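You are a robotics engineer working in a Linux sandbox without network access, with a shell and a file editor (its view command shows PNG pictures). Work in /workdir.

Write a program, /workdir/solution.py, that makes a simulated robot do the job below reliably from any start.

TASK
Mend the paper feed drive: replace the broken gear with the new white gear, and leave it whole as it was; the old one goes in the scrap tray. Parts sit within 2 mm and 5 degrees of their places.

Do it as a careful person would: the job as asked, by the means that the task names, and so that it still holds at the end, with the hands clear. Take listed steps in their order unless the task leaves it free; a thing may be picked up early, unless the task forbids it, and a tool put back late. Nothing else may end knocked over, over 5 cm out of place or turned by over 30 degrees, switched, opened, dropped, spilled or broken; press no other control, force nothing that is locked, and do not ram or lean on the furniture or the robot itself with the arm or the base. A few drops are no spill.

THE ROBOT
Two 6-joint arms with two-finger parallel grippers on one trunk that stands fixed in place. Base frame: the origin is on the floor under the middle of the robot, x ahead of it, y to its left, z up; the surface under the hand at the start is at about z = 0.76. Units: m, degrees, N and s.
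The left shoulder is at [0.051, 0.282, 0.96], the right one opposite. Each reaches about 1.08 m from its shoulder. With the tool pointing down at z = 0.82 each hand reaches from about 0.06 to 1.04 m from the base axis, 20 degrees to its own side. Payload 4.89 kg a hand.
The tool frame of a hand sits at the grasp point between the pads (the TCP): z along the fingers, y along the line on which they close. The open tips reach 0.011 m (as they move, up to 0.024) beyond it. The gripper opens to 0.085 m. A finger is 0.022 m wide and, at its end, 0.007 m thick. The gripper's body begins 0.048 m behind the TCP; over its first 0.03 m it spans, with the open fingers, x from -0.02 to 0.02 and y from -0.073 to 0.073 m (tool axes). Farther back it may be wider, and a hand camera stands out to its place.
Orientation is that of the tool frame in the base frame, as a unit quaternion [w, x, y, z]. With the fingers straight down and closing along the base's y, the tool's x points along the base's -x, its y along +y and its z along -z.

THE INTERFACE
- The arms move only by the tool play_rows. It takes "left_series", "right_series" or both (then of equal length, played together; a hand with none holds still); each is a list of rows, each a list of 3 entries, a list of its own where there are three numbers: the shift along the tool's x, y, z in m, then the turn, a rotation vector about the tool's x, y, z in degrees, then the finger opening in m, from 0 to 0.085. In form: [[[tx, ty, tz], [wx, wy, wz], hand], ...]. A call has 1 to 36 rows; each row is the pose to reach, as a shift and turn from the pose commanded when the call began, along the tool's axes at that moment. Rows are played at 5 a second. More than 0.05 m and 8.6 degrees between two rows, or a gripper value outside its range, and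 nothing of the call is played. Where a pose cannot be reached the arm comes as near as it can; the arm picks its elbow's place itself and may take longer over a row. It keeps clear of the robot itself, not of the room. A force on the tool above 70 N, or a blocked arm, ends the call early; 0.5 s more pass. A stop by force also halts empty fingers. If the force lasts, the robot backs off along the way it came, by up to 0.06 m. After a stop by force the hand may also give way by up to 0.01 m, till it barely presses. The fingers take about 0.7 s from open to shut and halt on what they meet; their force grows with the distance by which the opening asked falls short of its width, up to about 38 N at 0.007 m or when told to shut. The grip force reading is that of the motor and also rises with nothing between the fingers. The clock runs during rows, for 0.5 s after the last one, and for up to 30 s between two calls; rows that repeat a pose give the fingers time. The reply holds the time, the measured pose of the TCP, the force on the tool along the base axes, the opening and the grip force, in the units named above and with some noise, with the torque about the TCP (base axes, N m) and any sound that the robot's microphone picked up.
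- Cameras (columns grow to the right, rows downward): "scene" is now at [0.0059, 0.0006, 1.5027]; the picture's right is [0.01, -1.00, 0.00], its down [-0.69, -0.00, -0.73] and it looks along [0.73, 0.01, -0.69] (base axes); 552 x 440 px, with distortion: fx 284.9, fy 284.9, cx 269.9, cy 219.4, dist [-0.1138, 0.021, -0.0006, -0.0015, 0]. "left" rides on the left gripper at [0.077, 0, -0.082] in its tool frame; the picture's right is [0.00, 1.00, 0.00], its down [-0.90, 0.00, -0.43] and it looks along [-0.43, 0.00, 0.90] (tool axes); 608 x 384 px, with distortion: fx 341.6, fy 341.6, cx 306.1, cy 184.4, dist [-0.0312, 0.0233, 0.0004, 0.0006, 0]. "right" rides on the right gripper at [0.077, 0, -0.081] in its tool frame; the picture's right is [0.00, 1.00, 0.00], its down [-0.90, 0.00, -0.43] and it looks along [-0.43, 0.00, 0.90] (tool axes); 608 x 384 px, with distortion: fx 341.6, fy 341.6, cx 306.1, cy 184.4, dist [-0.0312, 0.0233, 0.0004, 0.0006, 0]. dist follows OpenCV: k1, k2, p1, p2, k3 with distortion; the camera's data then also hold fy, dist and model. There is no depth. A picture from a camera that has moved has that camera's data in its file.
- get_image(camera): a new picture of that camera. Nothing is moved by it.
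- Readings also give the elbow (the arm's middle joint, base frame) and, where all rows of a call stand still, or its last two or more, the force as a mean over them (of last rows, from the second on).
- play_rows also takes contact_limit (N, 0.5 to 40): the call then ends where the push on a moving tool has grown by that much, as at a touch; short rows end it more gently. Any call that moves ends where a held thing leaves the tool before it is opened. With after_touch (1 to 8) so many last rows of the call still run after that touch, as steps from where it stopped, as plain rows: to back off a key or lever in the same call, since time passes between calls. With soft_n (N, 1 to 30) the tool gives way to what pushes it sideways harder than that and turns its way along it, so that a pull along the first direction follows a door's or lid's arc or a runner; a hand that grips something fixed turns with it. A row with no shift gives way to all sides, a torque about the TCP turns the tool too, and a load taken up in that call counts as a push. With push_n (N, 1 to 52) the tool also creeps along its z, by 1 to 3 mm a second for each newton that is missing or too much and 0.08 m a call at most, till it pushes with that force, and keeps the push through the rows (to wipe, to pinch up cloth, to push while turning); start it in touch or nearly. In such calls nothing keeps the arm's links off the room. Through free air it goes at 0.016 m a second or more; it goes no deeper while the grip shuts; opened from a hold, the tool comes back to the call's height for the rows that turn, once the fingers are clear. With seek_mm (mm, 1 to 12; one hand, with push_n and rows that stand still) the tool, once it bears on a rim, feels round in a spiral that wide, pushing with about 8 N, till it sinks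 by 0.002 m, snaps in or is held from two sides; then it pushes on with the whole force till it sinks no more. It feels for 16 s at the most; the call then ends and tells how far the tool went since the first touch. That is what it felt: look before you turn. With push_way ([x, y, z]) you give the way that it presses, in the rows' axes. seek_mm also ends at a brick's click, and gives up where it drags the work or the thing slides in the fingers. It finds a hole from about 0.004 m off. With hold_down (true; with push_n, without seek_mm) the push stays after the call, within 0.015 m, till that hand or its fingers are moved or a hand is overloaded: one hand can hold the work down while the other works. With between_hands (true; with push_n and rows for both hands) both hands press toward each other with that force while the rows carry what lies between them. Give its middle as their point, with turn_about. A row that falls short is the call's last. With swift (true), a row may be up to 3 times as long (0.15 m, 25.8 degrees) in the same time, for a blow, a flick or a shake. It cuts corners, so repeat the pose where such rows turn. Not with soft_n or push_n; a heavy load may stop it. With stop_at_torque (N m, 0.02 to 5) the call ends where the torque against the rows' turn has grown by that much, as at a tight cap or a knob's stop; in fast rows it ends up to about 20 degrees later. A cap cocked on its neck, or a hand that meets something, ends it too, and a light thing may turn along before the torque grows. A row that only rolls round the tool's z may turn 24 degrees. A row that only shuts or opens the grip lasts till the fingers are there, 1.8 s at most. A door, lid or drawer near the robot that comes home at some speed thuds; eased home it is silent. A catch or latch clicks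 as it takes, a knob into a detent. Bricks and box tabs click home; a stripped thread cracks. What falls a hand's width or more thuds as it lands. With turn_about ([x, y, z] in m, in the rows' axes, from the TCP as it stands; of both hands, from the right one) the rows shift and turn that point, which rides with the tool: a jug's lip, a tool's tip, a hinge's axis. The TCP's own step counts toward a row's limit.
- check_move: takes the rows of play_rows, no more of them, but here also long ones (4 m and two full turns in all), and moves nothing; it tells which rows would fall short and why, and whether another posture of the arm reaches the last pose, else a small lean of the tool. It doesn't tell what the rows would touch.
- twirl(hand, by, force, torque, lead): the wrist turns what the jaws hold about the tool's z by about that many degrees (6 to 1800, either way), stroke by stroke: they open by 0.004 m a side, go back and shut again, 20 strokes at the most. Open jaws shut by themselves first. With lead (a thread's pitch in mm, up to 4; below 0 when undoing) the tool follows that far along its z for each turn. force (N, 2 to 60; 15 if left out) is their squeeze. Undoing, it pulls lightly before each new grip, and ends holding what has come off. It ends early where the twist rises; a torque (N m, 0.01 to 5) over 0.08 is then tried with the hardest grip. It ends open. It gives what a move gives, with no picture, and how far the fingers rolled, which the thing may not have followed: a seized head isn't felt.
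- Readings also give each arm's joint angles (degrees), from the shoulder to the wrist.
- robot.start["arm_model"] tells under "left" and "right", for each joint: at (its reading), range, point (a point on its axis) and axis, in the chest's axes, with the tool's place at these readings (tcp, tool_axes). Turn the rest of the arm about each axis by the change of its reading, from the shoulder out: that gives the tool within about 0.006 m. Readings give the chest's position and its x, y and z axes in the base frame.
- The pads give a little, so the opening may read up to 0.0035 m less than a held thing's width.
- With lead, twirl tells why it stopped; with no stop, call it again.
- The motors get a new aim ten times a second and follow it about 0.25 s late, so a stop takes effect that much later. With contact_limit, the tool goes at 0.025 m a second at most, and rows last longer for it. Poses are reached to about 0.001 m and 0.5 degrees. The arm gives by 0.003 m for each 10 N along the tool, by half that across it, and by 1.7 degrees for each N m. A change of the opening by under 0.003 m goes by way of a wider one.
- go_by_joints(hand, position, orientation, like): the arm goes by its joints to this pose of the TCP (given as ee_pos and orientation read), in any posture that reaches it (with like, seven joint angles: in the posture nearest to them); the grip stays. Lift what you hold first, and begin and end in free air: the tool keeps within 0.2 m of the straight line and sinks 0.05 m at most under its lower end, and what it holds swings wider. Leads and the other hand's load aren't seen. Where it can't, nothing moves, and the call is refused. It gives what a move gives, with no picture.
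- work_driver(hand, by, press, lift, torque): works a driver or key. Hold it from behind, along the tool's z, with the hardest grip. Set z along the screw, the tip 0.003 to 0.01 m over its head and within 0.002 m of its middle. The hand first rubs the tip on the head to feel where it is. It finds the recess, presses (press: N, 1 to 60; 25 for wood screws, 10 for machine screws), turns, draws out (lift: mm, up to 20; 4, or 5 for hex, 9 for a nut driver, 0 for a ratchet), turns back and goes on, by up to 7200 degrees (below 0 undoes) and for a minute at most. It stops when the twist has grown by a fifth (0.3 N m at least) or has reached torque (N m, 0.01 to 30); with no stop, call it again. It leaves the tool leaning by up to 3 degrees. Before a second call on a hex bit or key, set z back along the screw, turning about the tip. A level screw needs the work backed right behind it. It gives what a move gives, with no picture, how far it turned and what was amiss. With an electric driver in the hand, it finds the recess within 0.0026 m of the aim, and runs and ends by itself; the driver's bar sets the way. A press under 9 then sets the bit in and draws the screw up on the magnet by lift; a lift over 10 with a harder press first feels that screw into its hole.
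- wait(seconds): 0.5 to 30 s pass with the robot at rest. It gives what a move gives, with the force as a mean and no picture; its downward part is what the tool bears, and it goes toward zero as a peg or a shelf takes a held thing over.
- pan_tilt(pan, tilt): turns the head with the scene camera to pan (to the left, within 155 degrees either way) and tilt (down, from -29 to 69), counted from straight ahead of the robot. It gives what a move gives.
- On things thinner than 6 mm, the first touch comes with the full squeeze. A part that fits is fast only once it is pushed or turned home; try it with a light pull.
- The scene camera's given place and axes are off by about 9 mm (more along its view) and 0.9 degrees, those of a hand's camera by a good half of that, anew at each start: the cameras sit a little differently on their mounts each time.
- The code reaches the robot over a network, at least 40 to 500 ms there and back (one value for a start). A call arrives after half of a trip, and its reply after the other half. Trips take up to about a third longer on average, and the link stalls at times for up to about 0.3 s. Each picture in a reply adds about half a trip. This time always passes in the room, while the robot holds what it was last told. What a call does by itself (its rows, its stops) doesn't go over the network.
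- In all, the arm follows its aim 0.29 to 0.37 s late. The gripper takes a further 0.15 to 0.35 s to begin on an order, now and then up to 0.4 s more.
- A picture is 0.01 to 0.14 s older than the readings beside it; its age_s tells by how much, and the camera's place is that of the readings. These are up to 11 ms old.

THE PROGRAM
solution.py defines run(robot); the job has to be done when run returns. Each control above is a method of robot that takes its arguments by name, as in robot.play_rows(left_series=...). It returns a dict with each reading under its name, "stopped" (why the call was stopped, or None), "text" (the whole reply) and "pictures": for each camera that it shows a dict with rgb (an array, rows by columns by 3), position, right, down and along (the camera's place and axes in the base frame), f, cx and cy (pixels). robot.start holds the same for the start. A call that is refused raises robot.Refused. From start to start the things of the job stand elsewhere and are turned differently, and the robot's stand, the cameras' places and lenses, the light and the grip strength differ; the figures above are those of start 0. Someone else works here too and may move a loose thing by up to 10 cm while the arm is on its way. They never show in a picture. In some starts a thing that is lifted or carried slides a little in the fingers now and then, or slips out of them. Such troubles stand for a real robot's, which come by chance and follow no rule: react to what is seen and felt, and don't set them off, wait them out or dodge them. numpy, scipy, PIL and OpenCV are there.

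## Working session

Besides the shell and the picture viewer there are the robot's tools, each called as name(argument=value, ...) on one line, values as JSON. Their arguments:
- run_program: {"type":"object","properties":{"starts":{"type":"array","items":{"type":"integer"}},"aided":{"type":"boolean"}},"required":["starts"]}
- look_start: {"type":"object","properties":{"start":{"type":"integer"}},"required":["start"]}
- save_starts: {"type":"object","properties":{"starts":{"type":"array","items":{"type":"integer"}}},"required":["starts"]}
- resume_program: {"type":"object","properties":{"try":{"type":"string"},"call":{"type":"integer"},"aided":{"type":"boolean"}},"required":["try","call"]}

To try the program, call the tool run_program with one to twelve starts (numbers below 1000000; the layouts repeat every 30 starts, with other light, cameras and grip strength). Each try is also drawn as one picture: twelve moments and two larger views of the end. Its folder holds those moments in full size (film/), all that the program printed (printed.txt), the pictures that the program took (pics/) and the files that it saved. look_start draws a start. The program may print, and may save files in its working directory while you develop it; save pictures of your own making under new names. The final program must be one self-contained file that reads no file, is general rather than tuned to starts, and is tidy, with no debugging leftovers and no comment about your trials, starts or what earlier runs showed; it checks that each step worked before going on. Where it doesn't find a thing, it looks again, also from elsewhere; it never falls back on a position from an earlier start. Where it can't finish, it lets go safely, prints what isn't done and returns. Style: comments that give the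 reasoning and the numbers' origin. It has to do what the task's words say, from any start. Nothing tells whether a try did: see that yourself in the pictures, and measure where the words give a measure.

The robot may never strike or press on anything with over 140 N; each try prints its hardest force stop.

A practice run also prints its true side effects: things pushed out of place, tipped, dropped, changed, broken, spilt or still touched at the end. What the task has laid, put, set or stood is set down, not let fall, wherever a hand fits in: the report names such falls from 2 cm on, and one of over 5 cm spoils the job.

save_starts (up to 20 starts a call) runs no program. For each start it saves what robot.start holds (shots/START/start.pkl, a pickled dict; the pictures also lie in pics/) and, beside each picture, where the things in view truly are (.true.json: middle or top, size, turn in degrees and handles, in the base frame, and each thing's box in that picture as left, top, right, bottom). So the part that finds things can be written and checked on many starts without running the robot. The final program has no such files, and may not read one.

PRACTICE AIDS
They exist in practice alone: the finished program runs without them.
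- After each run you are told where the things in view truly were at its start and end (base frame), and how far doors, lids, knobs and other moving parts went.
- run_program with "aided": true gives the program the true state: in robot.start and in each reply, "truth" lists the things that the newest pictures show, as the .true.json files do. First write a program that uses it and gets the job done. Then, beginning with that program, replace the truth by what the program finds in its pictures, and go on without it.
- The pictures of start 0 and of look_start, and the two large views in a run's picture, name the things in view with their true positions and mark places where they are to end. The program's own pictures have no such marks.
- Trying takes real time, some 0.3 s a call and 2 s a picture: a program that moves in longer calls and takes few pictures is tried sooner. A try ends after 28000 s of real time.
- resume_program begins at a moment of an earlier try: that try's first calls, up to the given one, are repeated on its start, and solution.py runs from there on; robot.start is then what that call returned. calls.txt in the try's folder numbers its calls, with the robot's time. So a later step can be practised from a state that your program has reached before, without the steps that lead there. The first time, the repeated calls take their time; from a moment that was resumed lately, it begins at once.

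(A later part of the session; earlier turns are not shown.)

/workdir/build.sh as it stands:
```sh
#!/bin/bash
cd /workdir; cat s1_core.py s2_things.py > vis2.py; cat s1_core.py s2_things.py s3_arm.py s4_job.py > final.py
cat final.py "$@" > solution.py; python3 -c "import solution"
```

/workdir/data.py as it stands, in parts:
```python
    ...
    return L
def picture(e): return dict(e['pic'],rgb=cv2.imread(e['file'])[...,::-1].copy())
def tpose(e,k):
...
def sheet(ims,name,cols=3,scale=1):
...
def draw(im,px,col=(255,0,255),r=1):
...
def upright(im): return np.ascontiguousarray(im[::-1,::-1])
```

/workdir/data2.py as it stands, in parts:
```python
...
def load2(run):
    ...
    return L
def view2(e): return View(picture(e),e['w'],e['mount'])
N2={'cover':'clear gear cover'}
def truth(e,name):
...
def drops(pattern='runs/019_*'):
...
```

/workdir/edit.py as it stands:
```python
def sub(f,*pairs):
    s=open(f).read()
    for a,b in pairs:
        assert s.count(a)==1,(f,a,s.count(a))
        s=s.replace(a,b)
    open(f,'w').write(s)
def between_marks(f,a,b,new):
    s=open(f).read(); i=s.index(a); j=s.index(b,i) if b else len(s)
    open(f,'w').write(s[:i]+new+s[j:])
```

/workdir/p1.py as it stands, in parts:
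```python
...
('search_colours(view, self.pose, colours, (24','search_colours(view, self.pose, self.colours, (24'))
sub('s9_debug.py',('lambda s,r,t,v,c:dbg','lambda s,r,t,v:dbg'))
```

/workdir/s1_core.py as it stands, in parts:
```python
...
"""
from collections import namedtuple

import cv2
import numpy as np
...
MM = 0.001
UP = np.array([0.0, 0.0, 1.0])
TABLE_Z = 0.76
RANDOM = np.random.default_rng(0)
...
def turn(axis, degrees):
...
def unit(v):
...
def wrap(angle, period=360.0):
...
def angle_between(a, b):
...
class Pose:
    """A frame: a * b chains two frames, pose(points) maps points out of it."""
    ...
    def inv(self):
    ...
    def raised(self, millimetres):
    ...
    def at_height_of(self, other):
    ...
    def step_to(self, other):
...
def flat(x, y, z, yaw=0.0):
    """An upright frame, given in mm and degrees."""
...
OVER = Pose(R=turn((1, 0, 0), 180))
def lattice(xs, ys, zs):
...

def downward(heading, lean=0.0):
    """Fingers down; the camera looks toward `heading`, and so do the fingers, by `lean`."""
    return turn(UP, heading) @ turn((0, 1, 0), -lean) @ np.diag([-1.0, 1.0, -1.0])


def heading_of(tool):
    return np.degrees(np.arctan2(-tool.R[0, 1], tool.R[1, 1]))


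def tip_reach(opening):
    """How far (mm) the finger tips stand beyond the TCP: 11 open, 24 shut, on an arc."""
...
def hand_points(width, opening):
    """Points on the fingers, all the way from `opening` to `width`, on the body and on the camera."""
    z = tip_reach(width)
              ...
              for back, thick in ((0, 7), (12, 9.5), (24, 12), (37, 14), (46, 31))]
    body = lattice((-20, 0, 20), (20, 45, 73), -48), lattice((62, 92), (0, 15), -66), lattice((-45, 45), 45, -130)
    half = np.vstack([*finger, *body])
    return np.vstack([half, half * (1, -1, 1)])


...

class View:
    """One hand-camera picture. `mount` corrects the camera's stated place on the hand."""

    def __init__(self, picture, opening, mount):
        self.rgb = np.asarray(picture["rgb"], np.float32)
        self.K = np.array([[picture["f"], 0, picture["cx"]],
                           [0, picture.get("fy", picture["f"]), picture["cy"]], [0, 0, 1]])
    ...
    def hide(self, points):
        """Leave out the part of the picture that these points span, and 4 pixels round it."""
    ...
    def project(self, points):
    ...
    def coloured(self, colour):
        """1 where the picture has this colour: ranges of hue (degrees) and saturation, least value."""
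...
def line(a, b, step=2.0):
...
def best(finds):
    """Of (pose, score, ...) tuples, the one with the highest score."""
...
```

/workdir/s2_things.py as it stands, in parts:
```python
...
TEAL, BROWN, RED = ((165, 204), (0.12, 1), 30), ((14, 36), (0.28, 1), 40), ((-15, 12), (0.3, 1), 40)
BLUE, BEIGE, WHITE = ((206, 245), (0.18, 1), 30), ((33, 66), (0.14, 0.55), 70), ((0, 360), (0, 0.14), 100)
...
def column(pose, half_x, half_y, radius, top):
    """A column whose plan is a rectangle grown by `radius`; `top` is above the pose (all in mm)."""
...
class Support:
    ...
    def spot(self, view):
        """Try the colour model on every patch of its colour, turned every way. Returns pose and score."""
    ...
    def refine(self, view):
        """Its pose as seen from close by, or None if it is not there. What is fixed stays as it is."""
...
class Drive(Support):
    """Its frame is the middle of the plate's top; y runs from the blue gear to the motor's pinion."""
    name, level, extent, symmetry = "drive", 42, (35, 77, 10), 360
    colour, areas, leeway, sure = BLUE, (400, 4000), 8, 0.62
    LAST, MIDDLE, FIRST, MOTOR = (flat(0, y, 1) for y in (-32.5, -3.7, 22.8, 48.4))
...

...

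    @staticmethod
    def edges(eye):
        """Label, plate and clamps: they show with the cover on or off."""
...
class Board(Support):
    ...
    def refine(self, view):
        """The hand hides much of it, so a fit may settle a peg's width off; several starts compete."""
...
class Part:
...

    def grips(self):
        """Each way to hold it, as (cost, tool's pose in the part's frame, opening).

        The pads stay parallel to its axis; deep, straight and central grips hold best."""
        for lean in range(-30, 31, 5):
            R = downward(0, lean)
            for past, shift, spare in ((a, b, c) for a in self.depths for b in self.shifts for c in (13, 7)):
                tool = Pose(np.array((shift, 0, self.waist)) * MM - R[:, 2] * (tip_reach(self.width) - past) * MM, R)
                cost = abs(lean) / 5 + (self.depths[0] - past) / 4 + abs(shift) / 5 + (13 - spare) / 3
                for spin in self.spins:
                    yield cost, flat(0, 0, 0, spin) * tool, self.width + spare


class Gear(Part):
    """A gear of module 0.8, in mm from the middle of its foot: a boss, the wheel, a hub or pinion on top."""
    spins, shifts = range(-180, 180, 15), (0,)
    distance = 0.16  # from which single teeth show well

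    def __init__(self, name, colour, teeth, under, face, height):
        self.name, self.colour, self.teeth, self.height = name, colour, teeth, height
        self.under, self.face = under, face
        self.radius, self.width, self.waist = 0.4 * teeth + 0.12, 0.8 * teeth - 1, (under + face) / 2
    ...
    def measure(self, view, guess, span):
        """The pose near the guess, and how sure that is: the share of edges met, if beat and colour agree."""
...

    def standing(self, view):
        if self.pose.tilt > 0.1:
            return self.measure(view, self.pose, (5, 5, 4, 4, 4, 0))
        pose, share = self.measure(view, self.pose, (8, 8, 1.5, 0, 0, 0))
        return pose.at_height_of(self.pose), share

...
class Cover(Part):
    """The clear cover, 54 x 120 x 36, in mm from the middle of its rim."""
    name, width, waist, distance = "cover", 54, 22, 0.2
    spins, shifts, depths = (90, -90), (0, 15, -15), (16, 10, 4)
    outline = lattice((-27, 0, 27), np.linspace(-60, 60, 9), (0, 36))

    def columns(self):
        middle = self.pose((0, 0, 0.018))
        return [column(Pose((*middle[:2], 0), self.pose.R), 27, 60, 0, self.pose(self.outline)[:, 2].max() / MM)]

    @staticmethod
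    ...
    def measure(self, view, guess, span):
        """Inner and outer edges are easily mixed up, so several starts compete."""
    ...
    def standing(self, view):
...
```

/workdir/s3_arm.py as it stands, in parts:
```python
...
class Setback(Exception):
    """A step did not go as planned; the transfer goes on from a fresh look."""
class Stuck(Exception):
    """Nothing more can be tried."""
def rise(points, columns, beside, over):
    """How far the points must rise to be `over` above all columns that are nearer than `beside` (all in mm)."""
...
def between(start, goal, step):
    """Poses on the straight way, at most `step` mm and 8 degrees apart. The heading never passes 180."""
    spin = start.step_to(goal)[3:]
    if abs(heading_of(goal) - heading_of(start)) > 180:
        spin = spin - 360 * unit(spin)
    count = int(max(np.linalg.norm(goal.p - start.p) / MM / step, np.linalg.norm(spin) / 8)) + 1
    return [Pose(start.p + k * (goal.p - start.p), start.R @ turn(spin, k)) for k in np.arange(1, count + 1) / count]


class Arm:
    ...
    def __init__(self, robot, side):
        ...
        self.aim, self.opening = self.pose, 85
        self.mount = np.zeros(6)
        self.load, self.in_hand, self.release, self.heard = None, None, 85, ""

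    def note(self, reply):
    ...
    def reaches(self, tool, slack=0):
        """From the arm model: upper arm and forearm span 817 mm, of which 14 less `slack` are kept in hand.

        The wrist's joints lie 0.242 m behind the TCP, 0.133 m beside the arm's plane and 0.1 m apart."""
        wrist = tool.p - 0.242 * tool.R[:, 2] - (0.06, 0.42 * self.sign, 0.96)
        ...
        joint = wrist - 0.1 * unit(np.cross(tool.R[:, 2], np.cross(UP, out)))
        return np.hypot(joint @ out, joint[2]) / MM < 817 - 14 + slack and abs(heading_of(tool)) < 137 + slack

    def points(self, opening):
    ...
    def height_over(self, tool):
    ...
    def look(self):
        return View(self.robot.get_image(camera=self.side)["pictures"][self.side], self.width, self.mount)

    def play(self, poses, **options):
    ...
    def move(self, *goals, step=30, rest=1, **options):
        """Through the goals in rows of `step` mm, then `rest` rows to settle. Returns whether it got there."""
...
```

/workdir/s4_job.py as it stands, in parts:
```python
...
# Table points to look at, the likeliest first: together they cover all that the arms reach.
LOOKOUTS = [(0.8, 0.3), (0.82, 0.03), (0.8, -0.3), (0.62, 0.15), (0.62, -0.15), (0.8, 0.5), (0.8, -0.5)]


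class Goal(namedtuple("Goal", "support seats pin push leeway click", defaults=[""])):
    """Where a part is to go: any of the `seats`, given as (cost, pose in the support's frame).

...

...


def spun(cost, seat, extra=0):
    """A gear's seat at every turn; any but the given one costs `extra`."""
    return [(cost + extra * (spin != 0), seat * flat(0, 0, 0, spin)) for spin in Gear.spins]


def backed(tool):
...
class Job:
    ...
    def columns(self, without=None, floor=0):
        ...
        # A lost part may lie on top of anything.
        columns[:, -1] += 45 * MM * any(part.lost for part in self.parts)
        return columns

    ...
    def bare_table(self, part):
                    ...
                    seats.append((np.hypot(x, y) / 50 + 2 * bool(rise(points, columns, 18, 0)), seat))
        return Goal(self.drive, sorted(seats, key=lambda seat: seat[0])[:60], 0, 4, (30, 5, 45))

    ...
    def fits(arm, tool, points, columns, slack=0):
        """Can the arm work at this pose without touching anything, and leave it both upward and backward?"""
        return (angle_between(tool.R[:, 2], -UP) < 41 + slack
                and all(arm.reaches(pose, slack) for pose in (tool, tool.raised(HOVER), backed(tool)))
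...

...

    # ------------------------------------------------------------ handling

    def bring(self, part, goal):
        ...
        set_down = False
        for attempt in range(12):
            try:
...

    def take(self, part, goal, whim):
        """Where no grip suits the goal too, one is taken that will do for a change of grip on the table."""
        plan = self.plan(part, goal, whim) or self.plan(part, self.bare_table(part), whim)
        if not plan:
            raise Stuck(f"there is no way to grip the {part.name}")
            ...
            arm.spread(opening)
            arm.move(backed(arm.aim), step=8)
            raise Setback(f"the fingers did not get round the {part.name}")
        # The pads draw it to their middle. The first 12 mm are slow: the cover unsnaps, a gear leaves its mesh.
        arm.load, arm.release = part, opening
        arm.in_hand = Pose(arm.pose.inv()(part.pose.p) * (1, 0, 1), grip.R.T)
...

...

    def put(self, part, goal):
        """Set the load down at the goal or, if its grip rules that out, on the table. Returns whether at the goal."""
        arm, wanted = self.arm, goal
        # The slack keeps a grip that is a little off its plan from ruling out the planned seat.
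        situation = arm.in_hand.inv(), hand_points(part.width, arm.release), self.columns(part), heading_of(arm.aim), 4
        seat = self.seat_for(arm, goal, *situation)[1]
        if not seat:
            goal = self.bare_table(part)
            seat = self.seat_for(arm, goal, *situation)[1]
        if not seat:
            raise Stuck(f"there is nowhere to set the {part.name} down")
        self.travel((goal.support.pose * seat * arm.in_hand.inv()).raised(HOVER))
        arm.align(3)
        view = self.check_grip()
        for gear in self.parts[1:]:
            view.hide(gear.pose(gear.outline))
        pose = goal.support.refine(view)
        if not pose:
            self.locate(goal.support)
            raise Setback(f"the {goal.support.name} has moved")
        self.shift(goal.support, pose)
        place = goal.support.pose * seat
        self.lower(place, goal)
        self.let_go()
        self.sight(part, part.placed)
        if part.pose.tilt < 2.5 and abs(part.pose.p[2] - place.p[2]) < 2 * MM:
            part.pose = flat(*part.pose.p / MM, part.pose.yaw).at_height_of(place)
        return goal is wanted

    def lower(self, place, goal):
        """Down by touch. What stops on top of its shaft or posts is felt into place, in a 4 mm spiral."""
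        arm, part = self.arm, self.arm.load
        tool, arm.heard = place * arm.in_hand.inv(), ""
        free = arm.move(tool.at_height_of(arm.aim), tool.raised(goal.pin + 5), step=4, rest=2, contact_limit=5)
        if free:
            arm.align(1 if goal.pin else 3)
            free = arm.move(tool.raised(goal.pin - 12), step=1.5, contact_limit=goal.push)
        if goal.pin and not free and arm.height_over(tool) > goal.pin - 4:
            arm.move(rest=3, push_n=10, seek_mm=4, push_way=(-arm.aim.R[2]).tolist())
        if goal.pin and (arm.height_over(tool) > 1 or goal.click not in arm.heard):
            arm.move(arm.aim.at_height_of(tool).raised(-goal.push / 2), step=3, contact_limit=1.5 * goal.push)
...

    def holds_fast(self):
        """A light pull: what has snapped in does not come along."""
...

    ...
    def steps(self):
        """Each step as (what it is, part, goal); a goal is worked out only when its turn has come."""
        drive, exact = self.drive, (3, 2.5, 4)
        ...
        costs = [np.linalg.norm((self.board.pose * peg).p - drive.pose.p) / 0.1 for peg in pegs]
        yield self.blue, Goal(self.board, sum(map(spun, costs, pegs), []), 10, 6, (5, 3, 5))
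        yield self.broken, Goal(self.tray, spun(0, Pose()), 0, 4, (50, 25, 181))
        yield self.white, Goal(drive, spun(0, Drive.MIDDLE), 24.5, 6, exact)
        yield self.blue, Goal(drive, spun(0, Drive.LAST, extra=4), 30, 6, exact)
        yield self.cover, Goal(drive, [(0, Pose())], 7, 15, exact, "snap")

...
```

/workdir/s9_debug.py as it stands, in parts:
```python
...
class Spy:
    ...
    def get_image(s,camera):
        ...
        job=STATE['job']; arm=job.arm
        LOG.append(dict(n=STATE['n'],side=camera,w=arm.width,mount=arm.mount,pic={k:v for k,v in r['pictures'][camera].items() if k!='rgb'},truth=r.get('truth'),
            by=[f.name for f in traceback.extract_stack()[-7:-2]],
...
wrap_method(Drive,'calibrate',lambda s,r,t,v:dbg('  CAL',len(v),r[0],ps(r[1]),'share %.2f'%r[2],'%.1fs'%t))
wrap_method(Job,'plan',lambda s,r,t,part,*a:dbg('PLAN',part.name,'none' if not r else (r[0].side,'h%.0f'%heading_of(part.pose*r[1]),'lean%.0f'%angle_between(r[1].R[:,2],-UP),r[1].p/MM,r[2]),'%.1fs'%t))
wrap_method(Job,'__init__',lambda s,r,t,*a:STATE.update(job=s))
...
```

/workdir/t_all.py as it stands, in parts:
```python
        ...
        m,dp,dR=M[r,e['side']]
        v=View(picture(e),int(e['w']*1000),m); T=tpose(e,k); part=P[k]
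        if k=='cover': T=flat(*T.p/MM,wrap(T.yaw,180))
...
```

```bash
cd /workdir && cat > p2.py <<'E'
from edit import *
sub('s1_core.py',
('''def downward(heading, lean=0.0):
    """Fingers down; the camera looks toward `heading`, and so do the fingers, by `lean`."""
    return turn(UP, heading) @ turn((0, 1, 0), -lean) @ np.diag([-1.0, 1.0, -1.0])


def heading_of(tool):
    return np.degrees(np.arctan2(-tool.R[0, 1], tool.R[1, 1]))
''','''def downward(heading, lean=0.0, roll=0.0):
    """Fingers down; the camera looks toward `heading`, and so do the fingers, by `lean`. `roll` tips the pads' line."""
    return Rotation.from_euler("ZXY", (heading, roll, 180 - lean), degrees=True).as_matrix()


def heading_of(tool):
    return np.degrees(np.arctan2(-tool.R[0, 1], tool.R[1, 1]))


def lean_of(tool):
    return np.degrees(np.arctan2(-tool.R[2, 0], -tool.R[2, 2]))


def roll_of(tool):
    return 90 - angle_between(tool.R[:, 1], UP)


def workable(lean):
    """Leaning forward brings the camera down to the table, leaning back the wrist."""
    return -72 < wrap(lean) < 47
'''),
('''    """Points on the fingers, all the way from `opening` to `width`, on the body and on the camera."""''','''    """Points on the fingers, all the way from `opening` to `width`, and on body, camera and wrist."""'''),
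('''    body = lattice((-20, 0, 20), (20, 45, 73), -48), lattice((62, 92), (0, 15), -66), lattice((-45, 45), 45, -130)
    half = np.vstack([*finger, *body])
''','''    body, camera = lattice((-20, 0, 20), (20, 45, 73), -48), lattice((62, 92), (0, 15), -66)
    half = np.vstack([*finger, body, camera, lattice((-45, 45), 45, (-130, -200, -280))])
'''),
('''class View:
    """One hand-camera picture. `mount` corrects the camera's stated place on the hand."""

    def __init__(self, picture, opening, mount):
        self.rgb = np.asarray(picture["rgb"], np.float32)
''','''def colour_cast(rgb):
    """A camera's cast, from a picture's nearly grey parts: floor, paper and metal."""
    pixels, cast = np.asarray(rgb, np.float32).reshape(-1, 3), np.ones(3, np.float32)
    for saturation in (0.25, 0.12):
        grey = pixels[(np.ptp(pixels / cast, axis=1) < saturation * pixels.max(1)) & (pixels.max(1) > 60)]
        if len(grey) > 1000:
            cast = np.median(grey / grey.mean(1, keepdims=True), axis=0)
    return cast


class View:
    """One hand-camera picture. `mount` corrects the camera's stated place on the hand, `cast` its colours."""

    def __init__(self, picture, opening, mount, cast):
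        self.rgb = np.asarray(picture["rgb"], np.float32) / cast
'''))
sub('s3_arm.py',
('''    """Poses on the straight way, at most `step` mm and 8 degrees apart. The heading never passes 180."""
    spin = start.step_to(goal)[3:]
    if abs(heading_of(goal) - heading_of(start)) > 180:
        spin = spin - 360 * unit(spin)
    count = int(max(np.linalg.norm(goal.p - start.p) / MM / step, np.linalg.norm(spin) / 8)) + 1
    return [Pose(start.p + k * (goal.p - start.p), start.R @ turn(spin, k)) for k in np.arange(1, count + 1) / count]
''','''    """Poses on the straight way, at most `step` mm and 7 degrees apart. The heading never passes 180."""
    a, b = (np.r_[pose.p, heading_of(pose), lean_of(pose), roll_of(pose)] for pose in (start, goal))
    count = int(max(np.linalg.norm((b - a)[:3]) / MM / step, np.linalg.norm((b - a)[3:]) / 7)) + 1
    return [Pose(each[:3], downward(*each[3:])) for each in np.linspace(a, b, count + 1)[1:]]
'''),
('''        self.mount = np.zeros(6)
''','''        self.mount, self.cast = np.zeros(6), colour_cast(robot.start["pictures"][side]["rgb"])
'''),
('''        return View(self.robot.get_image(camera=self.side)["pictures"][self.side], self.width, self.mount)
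''','''        return View(self.robot.get_image(camera=self.side)["pictures"][self.side], self.width, self.mount, self.cast)
'''),
('''        The wrist's joints lie 0.242 m behind the TCP, 0.133 m beside the arm's plane and 0.1 m apart."""''','''        The wrist's joints lie 0.242 m behind the TCP, 0.133 m beside the arm's plane and 0.1 m apart;
        the first of them must stay 0.1 m above the table."""'''),
('''        return np.hypot(joint @ out, joint[2]) / MM < 817 - 14 + slack and abs(heading_of(tool)) < 137 + slack
''','''        return (np.hypot(joint @ out, joint[2]) / MM < 817 - 14 + slack and abs(heading_of(tool)) < 137 + slack
                and 0.96 + joint[2] > TABLE_Z + 0.1 - slack * MM)
'''))
sub('s9_debug.py',("w=arm.width,mount=arm.mount,","w=arm.width,mount=arm.mount,cast=arm.cast,"))
sub('data2.py',("def view2(e): return View(picture(e),e['w'],e['mount'])","def view2(e): return View(picture(e),e['w'],e['mount'],cast_of(e))"))
sub('data.py',("def picture(e):","import functools\n@functools.lru_cache(None)\ndef _cast(f): return colour_cast(cv2.imread(f)[...,::-1])\ndef cast_of(e): return _cast(os.path.dirname(e['file'])+'/000_%s.png'%e['side'])\ndef picture(e):"))
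sub('t_all.py',("int(e['w']*1000),m)","int(e['w']*1000),m,cast_of(e))"))
E
python3 p2.py; ./build.sh s9_debug.py; cat > t_cast.py <<'E'
from data2 import *
import time
for h,l,r in ((30,20,0),(-100,-60,10)):
    t=Pose(R=downward(h,l,r)); print(heading_of(t),lean_of(t),roll_of(t),np.abs(downward(h,l)-turn(UP,h)@turn((0,1,0),-l)@np.diag([-1.,1,-1])).max())
for r in sorted(glob.glob('runs/022_*'))+sorted(glob.glob('runs/019_*')):
    L=load2(r); out=[]
    for e in L[:3 if '019' in r else 2]:
        v=view2(e); p,s=Drive().spot(v); out.append('%.2f'%s+('' if p and abs(p.yaw)<6 else '!'))
    e=L[1]; v=view2(e); m=v.coloured(TEAL)>0; grey=(v.hsv[...,1]<0.2)&(v.hsv[...,2]>70)&(v.seen>0)&~m
    print(r[9:],cast_of(e),'table',np.median(v.hsv[m],0),'grey',np.median(v.tints[grey][:,:2],0),'drive',*out)
E
python3 t_cast.py
```

```text
29.999999999999996 20.000000000000007 0.0 1.6653345369377348e-16
-100.0 -59.99999999999997 10.0 3.3306690738754696e-16
start35 [1.01 1.01 0.97] table [190.81   0.56 121.64] grey [ 0.   -0.01] drive 0.65 0.74
start36 [0.93 1.01 1.06] table [190.63   0.54 128.69] grey [ 0.01 -0.01] drive 0.73 0.76
start37 [1.01 1.   0.99] table [190.98   0.53 128.08] grey [-0. -0.] drive 0.73 0.76
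start38 [0.98 1.01 1.01] table [191.6    0.55 149.48] grey [ 0. -0.] drive 0.74 0.81
start39 [1.   1.01 0.99] table [189.82   0.51 168.08] grey [ 0.01 -0.01] drive 0.68 0.73
start40 [1.02 1.   0.98] table [190.26   0.53 147.04] grey [ 0.01 -0.02] drive 0.71 0.79
start41 [0.97 1.03 1.  ] table [190.98   0.56 120.3 ] grey [ 0.   -0.01] drive 0.70 0.72
start42 [0.94 1.02 1.05] table [190.24   0.53 125.62] grey [ 0.   -0.01] drive 0.60 0.74
start43 [1. 1. 1.] table [189.31   0.49 125.39] grey [ 0.   -0.01] drive 0.68 0.78
start44 [0.94 0.98 1.08] table [191.23   0.5  114.82] grey [ 0.   -0.01] drive 0.67 0.67
start45 [0.97 1.02 1.01] table [190.11   0.52 144.78] grey [ 0.02 -0.02] drive 0.62 0.78
start46 [0.95 1.   1.05] table [190.07   0.55 139.51] grey [ 0.01 -0.02] drive 0.72 0.73
start1 [1.   1.01 0.99] table [190.97   0.54 123.88] grey [ 0.   -0.01] drive 0.28! 0.74 0.82
start10 [0.93 1.02 1.05] table [190.85   0.56  98.04] grey [ 0.01 -0.02] drive 0.80 0.72 0.78
start2 [0.99 1.01 1.  ] table [190.55   0.5  108.7 ] grey [ 0.   -0.01] drive 0.81 0.73 0.75
start3 [0.93 1.   1.07] table [191.67   0.55 126.29] grey [ 0.   -0.01] drive 0.42! 0.75 0.81
start4 [0.97 1.02 1.01] table [191.04   0.52 117.62] grey [-0.01  0.01] drive 0.80 0.70 0.74
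start5 [0.97 1.01 1.02] table [190.37   0.5  127.52] grey [ 0.01 -0.02] drive 0.84 0.69 0.74
start6 [0.98 0.99 1.04] table [190.81   0.54 141.85] grey [ 0.01 -0.02] drive 0.43! 0.74 0.81
start7 [0.94 1.03 1.03] table [190.81   0.51 112.75] grey [ 0. -0.] drive 0.40! 0.71 0.73
start8 [1.   1.01 0.99] table [192.61   0.56 119.31] grey [ 0. -0.] drive 0.26! 0.77 0.84
start9 [0.99 1.01 1.  ] table [189.75   0.5  123.04] grey [ 0.01 -0.01] drive 0.79 0.69 0.74
```

```bash
cd /workdir && cat > p3.py <<'E'
from edit import *
sub('s1_core.py',('from collections import namedtuple\n','from collections import namedtuple\nfrom itertools import product\n'))
between_marks('s2_things.py','    def grips(self):','\n\nclass Gear','''    def grips(self):
        """Each way to hold it as it lies, as (cost, tool's pose in the part's frame, opening).

        The pads stay parallel to its axis; deep, straight and central grips hold best."""
        for spin, lean in product(self.spins, range(-180, 180, 5)):
            R = downward(spin, lean)
            hand = self.pose * Pose(R=R)
            if not workable(lean_of(hand)) or abs(roll_of(hand)) > 35:
                continue
            for past, shift, spare in product(self.depths, self.shifts, (13, 7)):
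                middle = turn(UP, spin) @ (shift, 0, self.waist)
                grip = Pose((middle - R[:, 2] * (tip_reach(self.width) - past)) * MM, R)
                if grip.inv()(self.outline)[:, 2].min() > -42 * MM:  # clear of the gripper's body
                    slant = max(abs(lean_of(hand)), abs(roll_of(hand)))
                    cost = slant / 5 + (self.depths[0] - past) / 4 + abs(shift) / 5 + (13 - spare) / 3
                    yield cost, grip, self.width + spare

    def rest(self, grip):
        """The least of the tilts at which it can be left on the table in this grip, or None."""
        return min((tilt for tilt in self.rests if workable(lean_of(grip) + tilt)), key=abs, default=None)
''')
sub('s2_things.py',
('''    spins, shifts = range(-180, 180, 15), (0,)
''','''    spins, shifts = range(-180, 180, 15), (0,)
    rests = range(-70, 71, 5)  # from 80 degrees on it may stay on its rim; below, it tips onto its boss
'''),
('''    spins, shifts, depths = (90, -90), (0, 15, -15), (16, 10, 4)
''','''    spins, shifts, depths = (90, -90), (0, 15, -15, 45, -45), (16, 10, 4, -4)
    rests = 0, 90, -90  # on its rim, or on end
'''),
('''        middle = self.pose((0, 0, 0.018))
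        return [column(Pose((*middle[:2], 0), self.pose.R), 27, 60, 0, self.pose(self.outline)[:, 2].max() / MM)]
''','''        points = self.pose(self.outline).astype(np.float32) / MM
        middle, (width, length), yaw = cv2.minAreaRect(points[:, :2].copy())
        return [column(flat(*middle, 0, yaw), width / 2, length / 2, 0, points[:, 2].max())]
'''),
('''    def standing(self, view):
        if self.pose.tilt > 0.1:
''','''    def standing(self, view):
        if abs(unit(self.pose.inv()(view.camera.p))[2]) < 0.45:
            return self.pose, 1  # edge on, there is nothing to measure
        if self.pose.tilt > 0.1:
'''),
('colour, areas, leeway, sure = BLUE, (400, 4000), 8, 0.62','colour, areas, leeway, sure = BLUE, (200, 4000), 12, 0.62'))
between_marks('s4_job.py','class Goal(','\n\ndef spun','''class Goal(namedtuple("Goal", "support seats leeway pin push click", defaults=[0, 4, ""])):
    """Where a part is to go: any of the `seats`, given as (cost, pose in the support's frame).

    `leeway` is how far it may be off: sideways and in height (mm), and in tilt (degrees); `pin` is the
    height of the shaft or posts that it slides down, `push` the force and `click` the sound that seat it."""

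    def holds(self, pose):
        gaps = [(self.support.pose * seat).inv() * pose for _, seat in self.seats]
        return any(np.all(np.abs([np.hypot(*gap.p[:2]) / MM, gap.p[2] / MM, gap.tilt]) < self.leeway) for gap in gaps)

    def grip_cost(self, part, grip):
        """A push through a slanting or off-centre grip would swing the part in the fingers."""
        if self.pin and (abs(lean_of(grip)) > 36 or np.hypot(*grip(UP * 0.02)[:2]) > 30 * MM):
            return np.inf
        return 0

    def seats_for(self, part, grip):
        return self.seats


class Stand(Goal):
    """Bare table. It takes a part in nearly any grip, so here grips are changed and parts turned over."""

    def grip_cost(self, part, grip):
        return np.inf if part.rest(grip) is None else abs(part.rest(grip)) / 3

    def seats_for(self, part, grip):
        """As near to upright as the grip allows; the hand leans to the side, where it has most room."""
        tilted = Pose(R=turn(-grip.R[:, 1], part.rest(grip)))
        points = tilted(part.outline)
        tilted.p -= (*points.mean(0)[:2], points[:, 2].min())
        ways = [flat(0, 0, 0, heading - heading_of(tilted * grip)) * tilted for heading in (90, -90)]
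        return [(cost, seat * way) for cost, seat in self.seats for way in ways]
''')
between_marks('s4_job.py','        return Goal(self.drive, sorted(seats','    @staticmethod\n    def strain','''        return Stand(self.drive, sorted(seats, key=lambda seat: seat[0])[:60], (30, 12, 10))

    def seat_for(self, arm, part, goal, grip, opening, columns, heading, slack=0):
        """The cheapest of the goal's seats for a part in this grip, and its cost; turning the wrist costs."""
        choices, points = [], hand_points(part.width, opening)
        for cost, seat in goal.seats_for(part, grip):
            tool = goal.support.pose * seat * grip
            choices.append((cost + abs(heading_of(tool) - heading) / 45 + self.strain(arm, tool), tool, seat))
        for cost, tool, seat in sorted(choices, key=lambda choice: choice[0]):
            if self.fits(arm, tool, points, columns, slack):
                return cost, seat
        return np.inf, None

''')
between_marks('s4_job.py','        return (angle_between(tool.R[:, 2], -UP) < 41','    # ------------------------------------------------------------ handling','''        return (workable(lean_of(tool))
                and all(arm.reaches(pose, slack) for pose in (tool, tool.raised(HOVER), backed(tool)))
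                and not rise(tool(points), columns, 1.5 - slack / 2, 1 - slack))

    def plan(self, part, goal, whim, slack):
        """The cheapest (arm, grip, opening) that suits both ends, or None. `whim` adds chance to the costs."""
        columns, plan, least = self.columns(part), None, np.inf
        grips = [(cost + goal.grip_cost(part, grip), grip, opening) for cost, grip, opening in part.grips()]
        choices = [(cost + 6 * (arm is not self.arm) + self.strain(arm, part.pose * grip) + whim * RANDOM.random(),
                    arm, grip, opening) for cost, grip, opening in grips for arm in self.arms]
        for cost, arm, grip, opening in sorted(choices, key=lambda choice: choice[0]):
            if cost + min((seat[0] for seat in goal.seats), default=np.inf) >= least:
                break
            tool = part.pose * grip
            if self.fits(arm, tool, hand_points(part.width, opening), columns, slack):
                cost += self.seat_for(arm, part, goal, grip, opening, columns, heading_of(tool))[0]
                if cost < least:
                    plan, least = (arm, grip, opening), cost
        return plan

''')
sub('s4_job.py',
('for attempt in range(12):','for attempt in range(16):'),
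('''        """Where no grip suits the goal too, one is taken that will do for a change of grip on the table."""
        plan = self.plan(part, goal, whim) or self.plan(part, self.bare_table(part), whim)
''','''        """Where no grip suits the goal too, one will do for the table; the last resort is a tight one."""
        plan = None
        for slack in (0, 2):
            plan = plan or self.plan(part, goal, whim, slack) or self.plan(part, self.bare_table(part), whim, slack)
'''),
('''            arm.move(backed(arm.aim), step=8)
            raise Setback(f"the fingers did not''','''            arm.move(backed(arm.aim), step=8)
            part.lost = True
            raise Setback(f"the fingers did not'''),
('arm.load, arm.release = part, opening','arm.load, arm.release, arm.misses = part, opening, 0'),
('''        columns[:, -1] += 45 * MM''','''        columns[1:, -1] += 45 * MM'''),
('LOOKOUTS = [(0.8, 0.3), (0.82, 0.03), (0.8, -0.3), (0.62, 0.15), (0.62, -0.15), (0.8, 0.5), (0.8, -0.5)]',
 'LOOKOUTS = [(0.8, 0.3), (0.82, 0), (0.8, -0.3), (0.9, 0.1), (0.9, -0.1), (0.65, 0.15), (0.65, -0.15),\n            (0.8, 0.5), (0.8, -0.5)]'))
between_marks('s4_job.py','    def put(self, part, goal):','    def holds_fast','''    def put(self, part, goal):
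        """Set the load down at the goal or, if this grip will not do, on the table. Returns whether at the goal."""
        arm, wanted = self.arm, goal
        seat = arm.misses < 2 and self.seat_for_load(goal)
        if not seat:
            goal = self.bare_table(part)
            seat = self.seat_for_load(goal)
        if not seat:
            raise Stuck(f"there is nowhere to set the {part.name} down")
        self.travel((goal.support.pose * seat * arm.in_hand.inv()).raised(HOVER))
        arm.align(3)
        view = self.check_grip()
        for gear in self.parts[1:]:
            view.hide(gear.pose(gear.outline))
        pose = goal.support.refine(view)
        if not pose:
            self.locate(goal.support)
            raise Setback(f"the {goal.support.name} has moved")
        self.shift(goal.support, pose)
        place = goal.support.pose * seat
        if not self.lower(place, goal):
            arm.misses += 1
            arm.move(arm.aim.raised(HOVER - (part.pose.p[2] - place.p[2]) / MM), step=5)
            raise Setback(f"the {part.name} did not go home")
        self.let_go()
        if goal.click:
            part.pose = place
        else:
            self.sight(part, part.placed)
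        if part.pose.tilt < 2.5 and abs(part.pose.p[2] - place.p[2]) < 2 * MM:
            part.pose = flat(*part.pose.p / MM, part.pose.yaw).at_height_of(place)
        return goal is wanted

    def seat_for_load(self, goal):
        """The slack keeps a grip that is a little off its plan from ruling out the planned seat."""
        arm, part, grip = self.arm, self.arm.load, self.arm.in_hand.inv()
        if goal.grip_cost(part, grip) == np.inf:
            return None
        return self.seat_for(arm, part, goal, grip, arm.release, self.columns(part), heading_of(arm.aim), 5)[1]

    def lower(self, place, goal):
        """Down by touch. Returns whether the load can be let go of there.

        What stops on top of its shaft or posts is felt into place, in a 4 mm spiral. A gear that is half
        way down its shaft slides the rest by itself, should the finger tips meet the plate first."""
        arm, part = self.arm, self.arm.load
        tool, arm.heard = place * arm.in_hand.inv(), ""
        free = arm.move(tool.at_height_of(arm.aim), tool.raised(goal.pin + 5), step=4, rest=2, contact_limit=5)
        if free:
            arm.align(1 if goal.pin else 3)
            free = arm.move(tool.raised(goal.pin - 14), step=1.5, contact_limit=goal.push)
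        if not goal.pin:
            return abs(arm.height_over(tool)) < goal.leeway[1]
        if not free and arm.height_over(tool) > goal.pin - 4:
            arm.move(rest=3, push_n=10, seek_mm=4, push_way=(-arm.aim.R[2]).tolist())
        if arm.height_over(tool) > 1 or goal.click not in arm.heard:
            arm.move(arm.aim.at_height_of(tool).raised(-goal.push / 2), step=3, contact_limit=1.5 * goal.push)
        if goal.click:
            return goal.click in arm.heard or self.holds_fast()
        if abs(arm.height_over(tool)) > 2:
            self.check_grip()
        return goal.holds(part.pose.at_height_of(place)) and part.pose.p[2] - place.p[2] < goal.pin / 2 * MM

''')
sub('s4_job.py',
('Goal(self.board, sum(map(spun, costs, pegs), []), 10, 6, (5, 3, 5))','Goal(self.board, sum(map(spun, costs, pegs), []), (5, 3, 5), 10, 6)'),
('Goal(self.tray, spun(0, Pose()), 0, 4, (50, 25, 181))','Goal(self.tray, spun(0, Pose()) + spun(0, OVER.raised(22)), (50, 25, 181))'),
('Goal(drive, spun(0, Drive.MIDDLE), 24.5, 6, exact)','Goal(drive, spun(0, Drive.MIDDLE), exact, 24.5, 6)'),
('Goal(drive, spun(0, Drive.LAST, extra=4), 30, 6, exact)','Goal(drive, spun(0, Drive.LAST, extra=4), exact, 30, 6)'),
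('Goal(drive, [(0, Pose())], 7, 15, exact, "snap")','Goal(drive, [(0, Pose())], exact, 7, 15, "snap")'),
('"""Each step as (what it is, part, goal); a goal','"""Each step as (part, goal); a goal'))
sub('s3_arm.py',('''        self.load, self.in_hand, self.release, self.heard = None, None, 85, ""
''','''        # The part held, its pose in the tool frame, the opening that frees it, and how often it failed to seat.
        self.load, self.in_hand, self.release, self.misses = None, None, 85, 0
        self.heard = ""
'''))
sub('s9_debug.py',("'lean%.0f'%angle_between(r[1].R[:,2],-UP)","type(a[0]).__name__,'lean%.0f'%lean_of(part.pose*r[1]),'rho%.0f'%lean_of(r[1])"))
E
python3 p3.py; ./build.sh s9_debug.py
cat > t_cov.py <<'E'
from data2 import *
ims=[]
for r,name,e,close,t in drops():
    if not close or not t or name!='cover': continue
    t=truth(close[0],name) or t; c=Cover(); V=[view2(x) for x in close]
    g=flat(*np.array(t['centre'])/MM-(0,0,18),t['yaw']+90)
    res=[c.measure(v,g,(6,6,0,0,0,4)) for v in V]
    print(r,t['centre'],t['yaw'],t['tilt'],[(g.step_to(p)[[0,1,5]].round(1).tolist(),round(s,2)) for p,s in res])
    if t['tilt']>170:
        for v in V:
            im=cv2.resize(v.rgb,None,fx=2,fy=2,interpolation=cv2.INTER_CUBIC); u,w=v.project(np.array(t['centre']))*2
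            m=im.mean(); im=np.clip((im-m)*1.8+m+10,0,255).astype(np.uint8)
            draw(im,v.project(g(lattice((-27,27),(-60,60),(0,36))))*2+.5,(255,0,255),1.5)
            ims.append(upright(cv2.getRectSubPix(im,(620,480),(float(u),float(w)))))
sheet(ims,'pics/z1.png',2)
E
python3 t_cov.py
```

```text
start1 [0.613, 0.118, 0.778] -83.0 180 [([-2.1, 1.0, 0.3], np.float64(0.57)), ([-1.5, 0.6, 0.2], np.float64(0.55))]
start3 [0.767, 0.101, 0.823] -86.0 24 [([0.2, 0.3, -4.4], np.float64(0.4)), ([-5.5, -1.8, 0.4], np.float64(0.39))]
start4 [0.745, -0.183, 0.778] -90.0 0 [([-0.4, 0.5, -0.1], np.float64(0.64)), ([-0.3, -0.3, -0.3], np.float64(0.7))]
start5 [0.691, -0.03, 0.778] -92.0 0 [([-0.0, 0.3, -0.6], np.float64(0.53)), ([-0.0, -0.3, -0.3], np.float64(0.78))]
start6 [0.762, 0.142, 0.823] -88.0 34 [([3.6, -1.8, -2.4], np.float64(0.39)), ([-4.5, 4.8, -1.1], np.float64(0.4))]
start7 [0.716, 0.097, 0.778] -84.0 180 [([0.5, 0.4, -0.6], np.float64(0.62)), ([-0.2, -0.4, -0.4], np.float64(0.69))]
start8 [0.65, 0.118, 0.778] -89.0 0 [([-1.0, 0.3, 0.7], np.float64(0.64)), ([-0.9, -0.6, 0.7], np.float64(0.67))]
start9 [0.78, -0.034, 0.806] -100.0 82 [([-6.3, -2.9, 5.4], np.float64(0.26)), ([7.9, 3.8, 2.0], np.float64(0.24))]
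start10 [0.66, 0.019, 0.778] -90.0 0 [([-1.5, -0.6, 0.3], np.float64(0.46)), ([-0.9, 0.5, 0.9], np.float64(0.76))]
```

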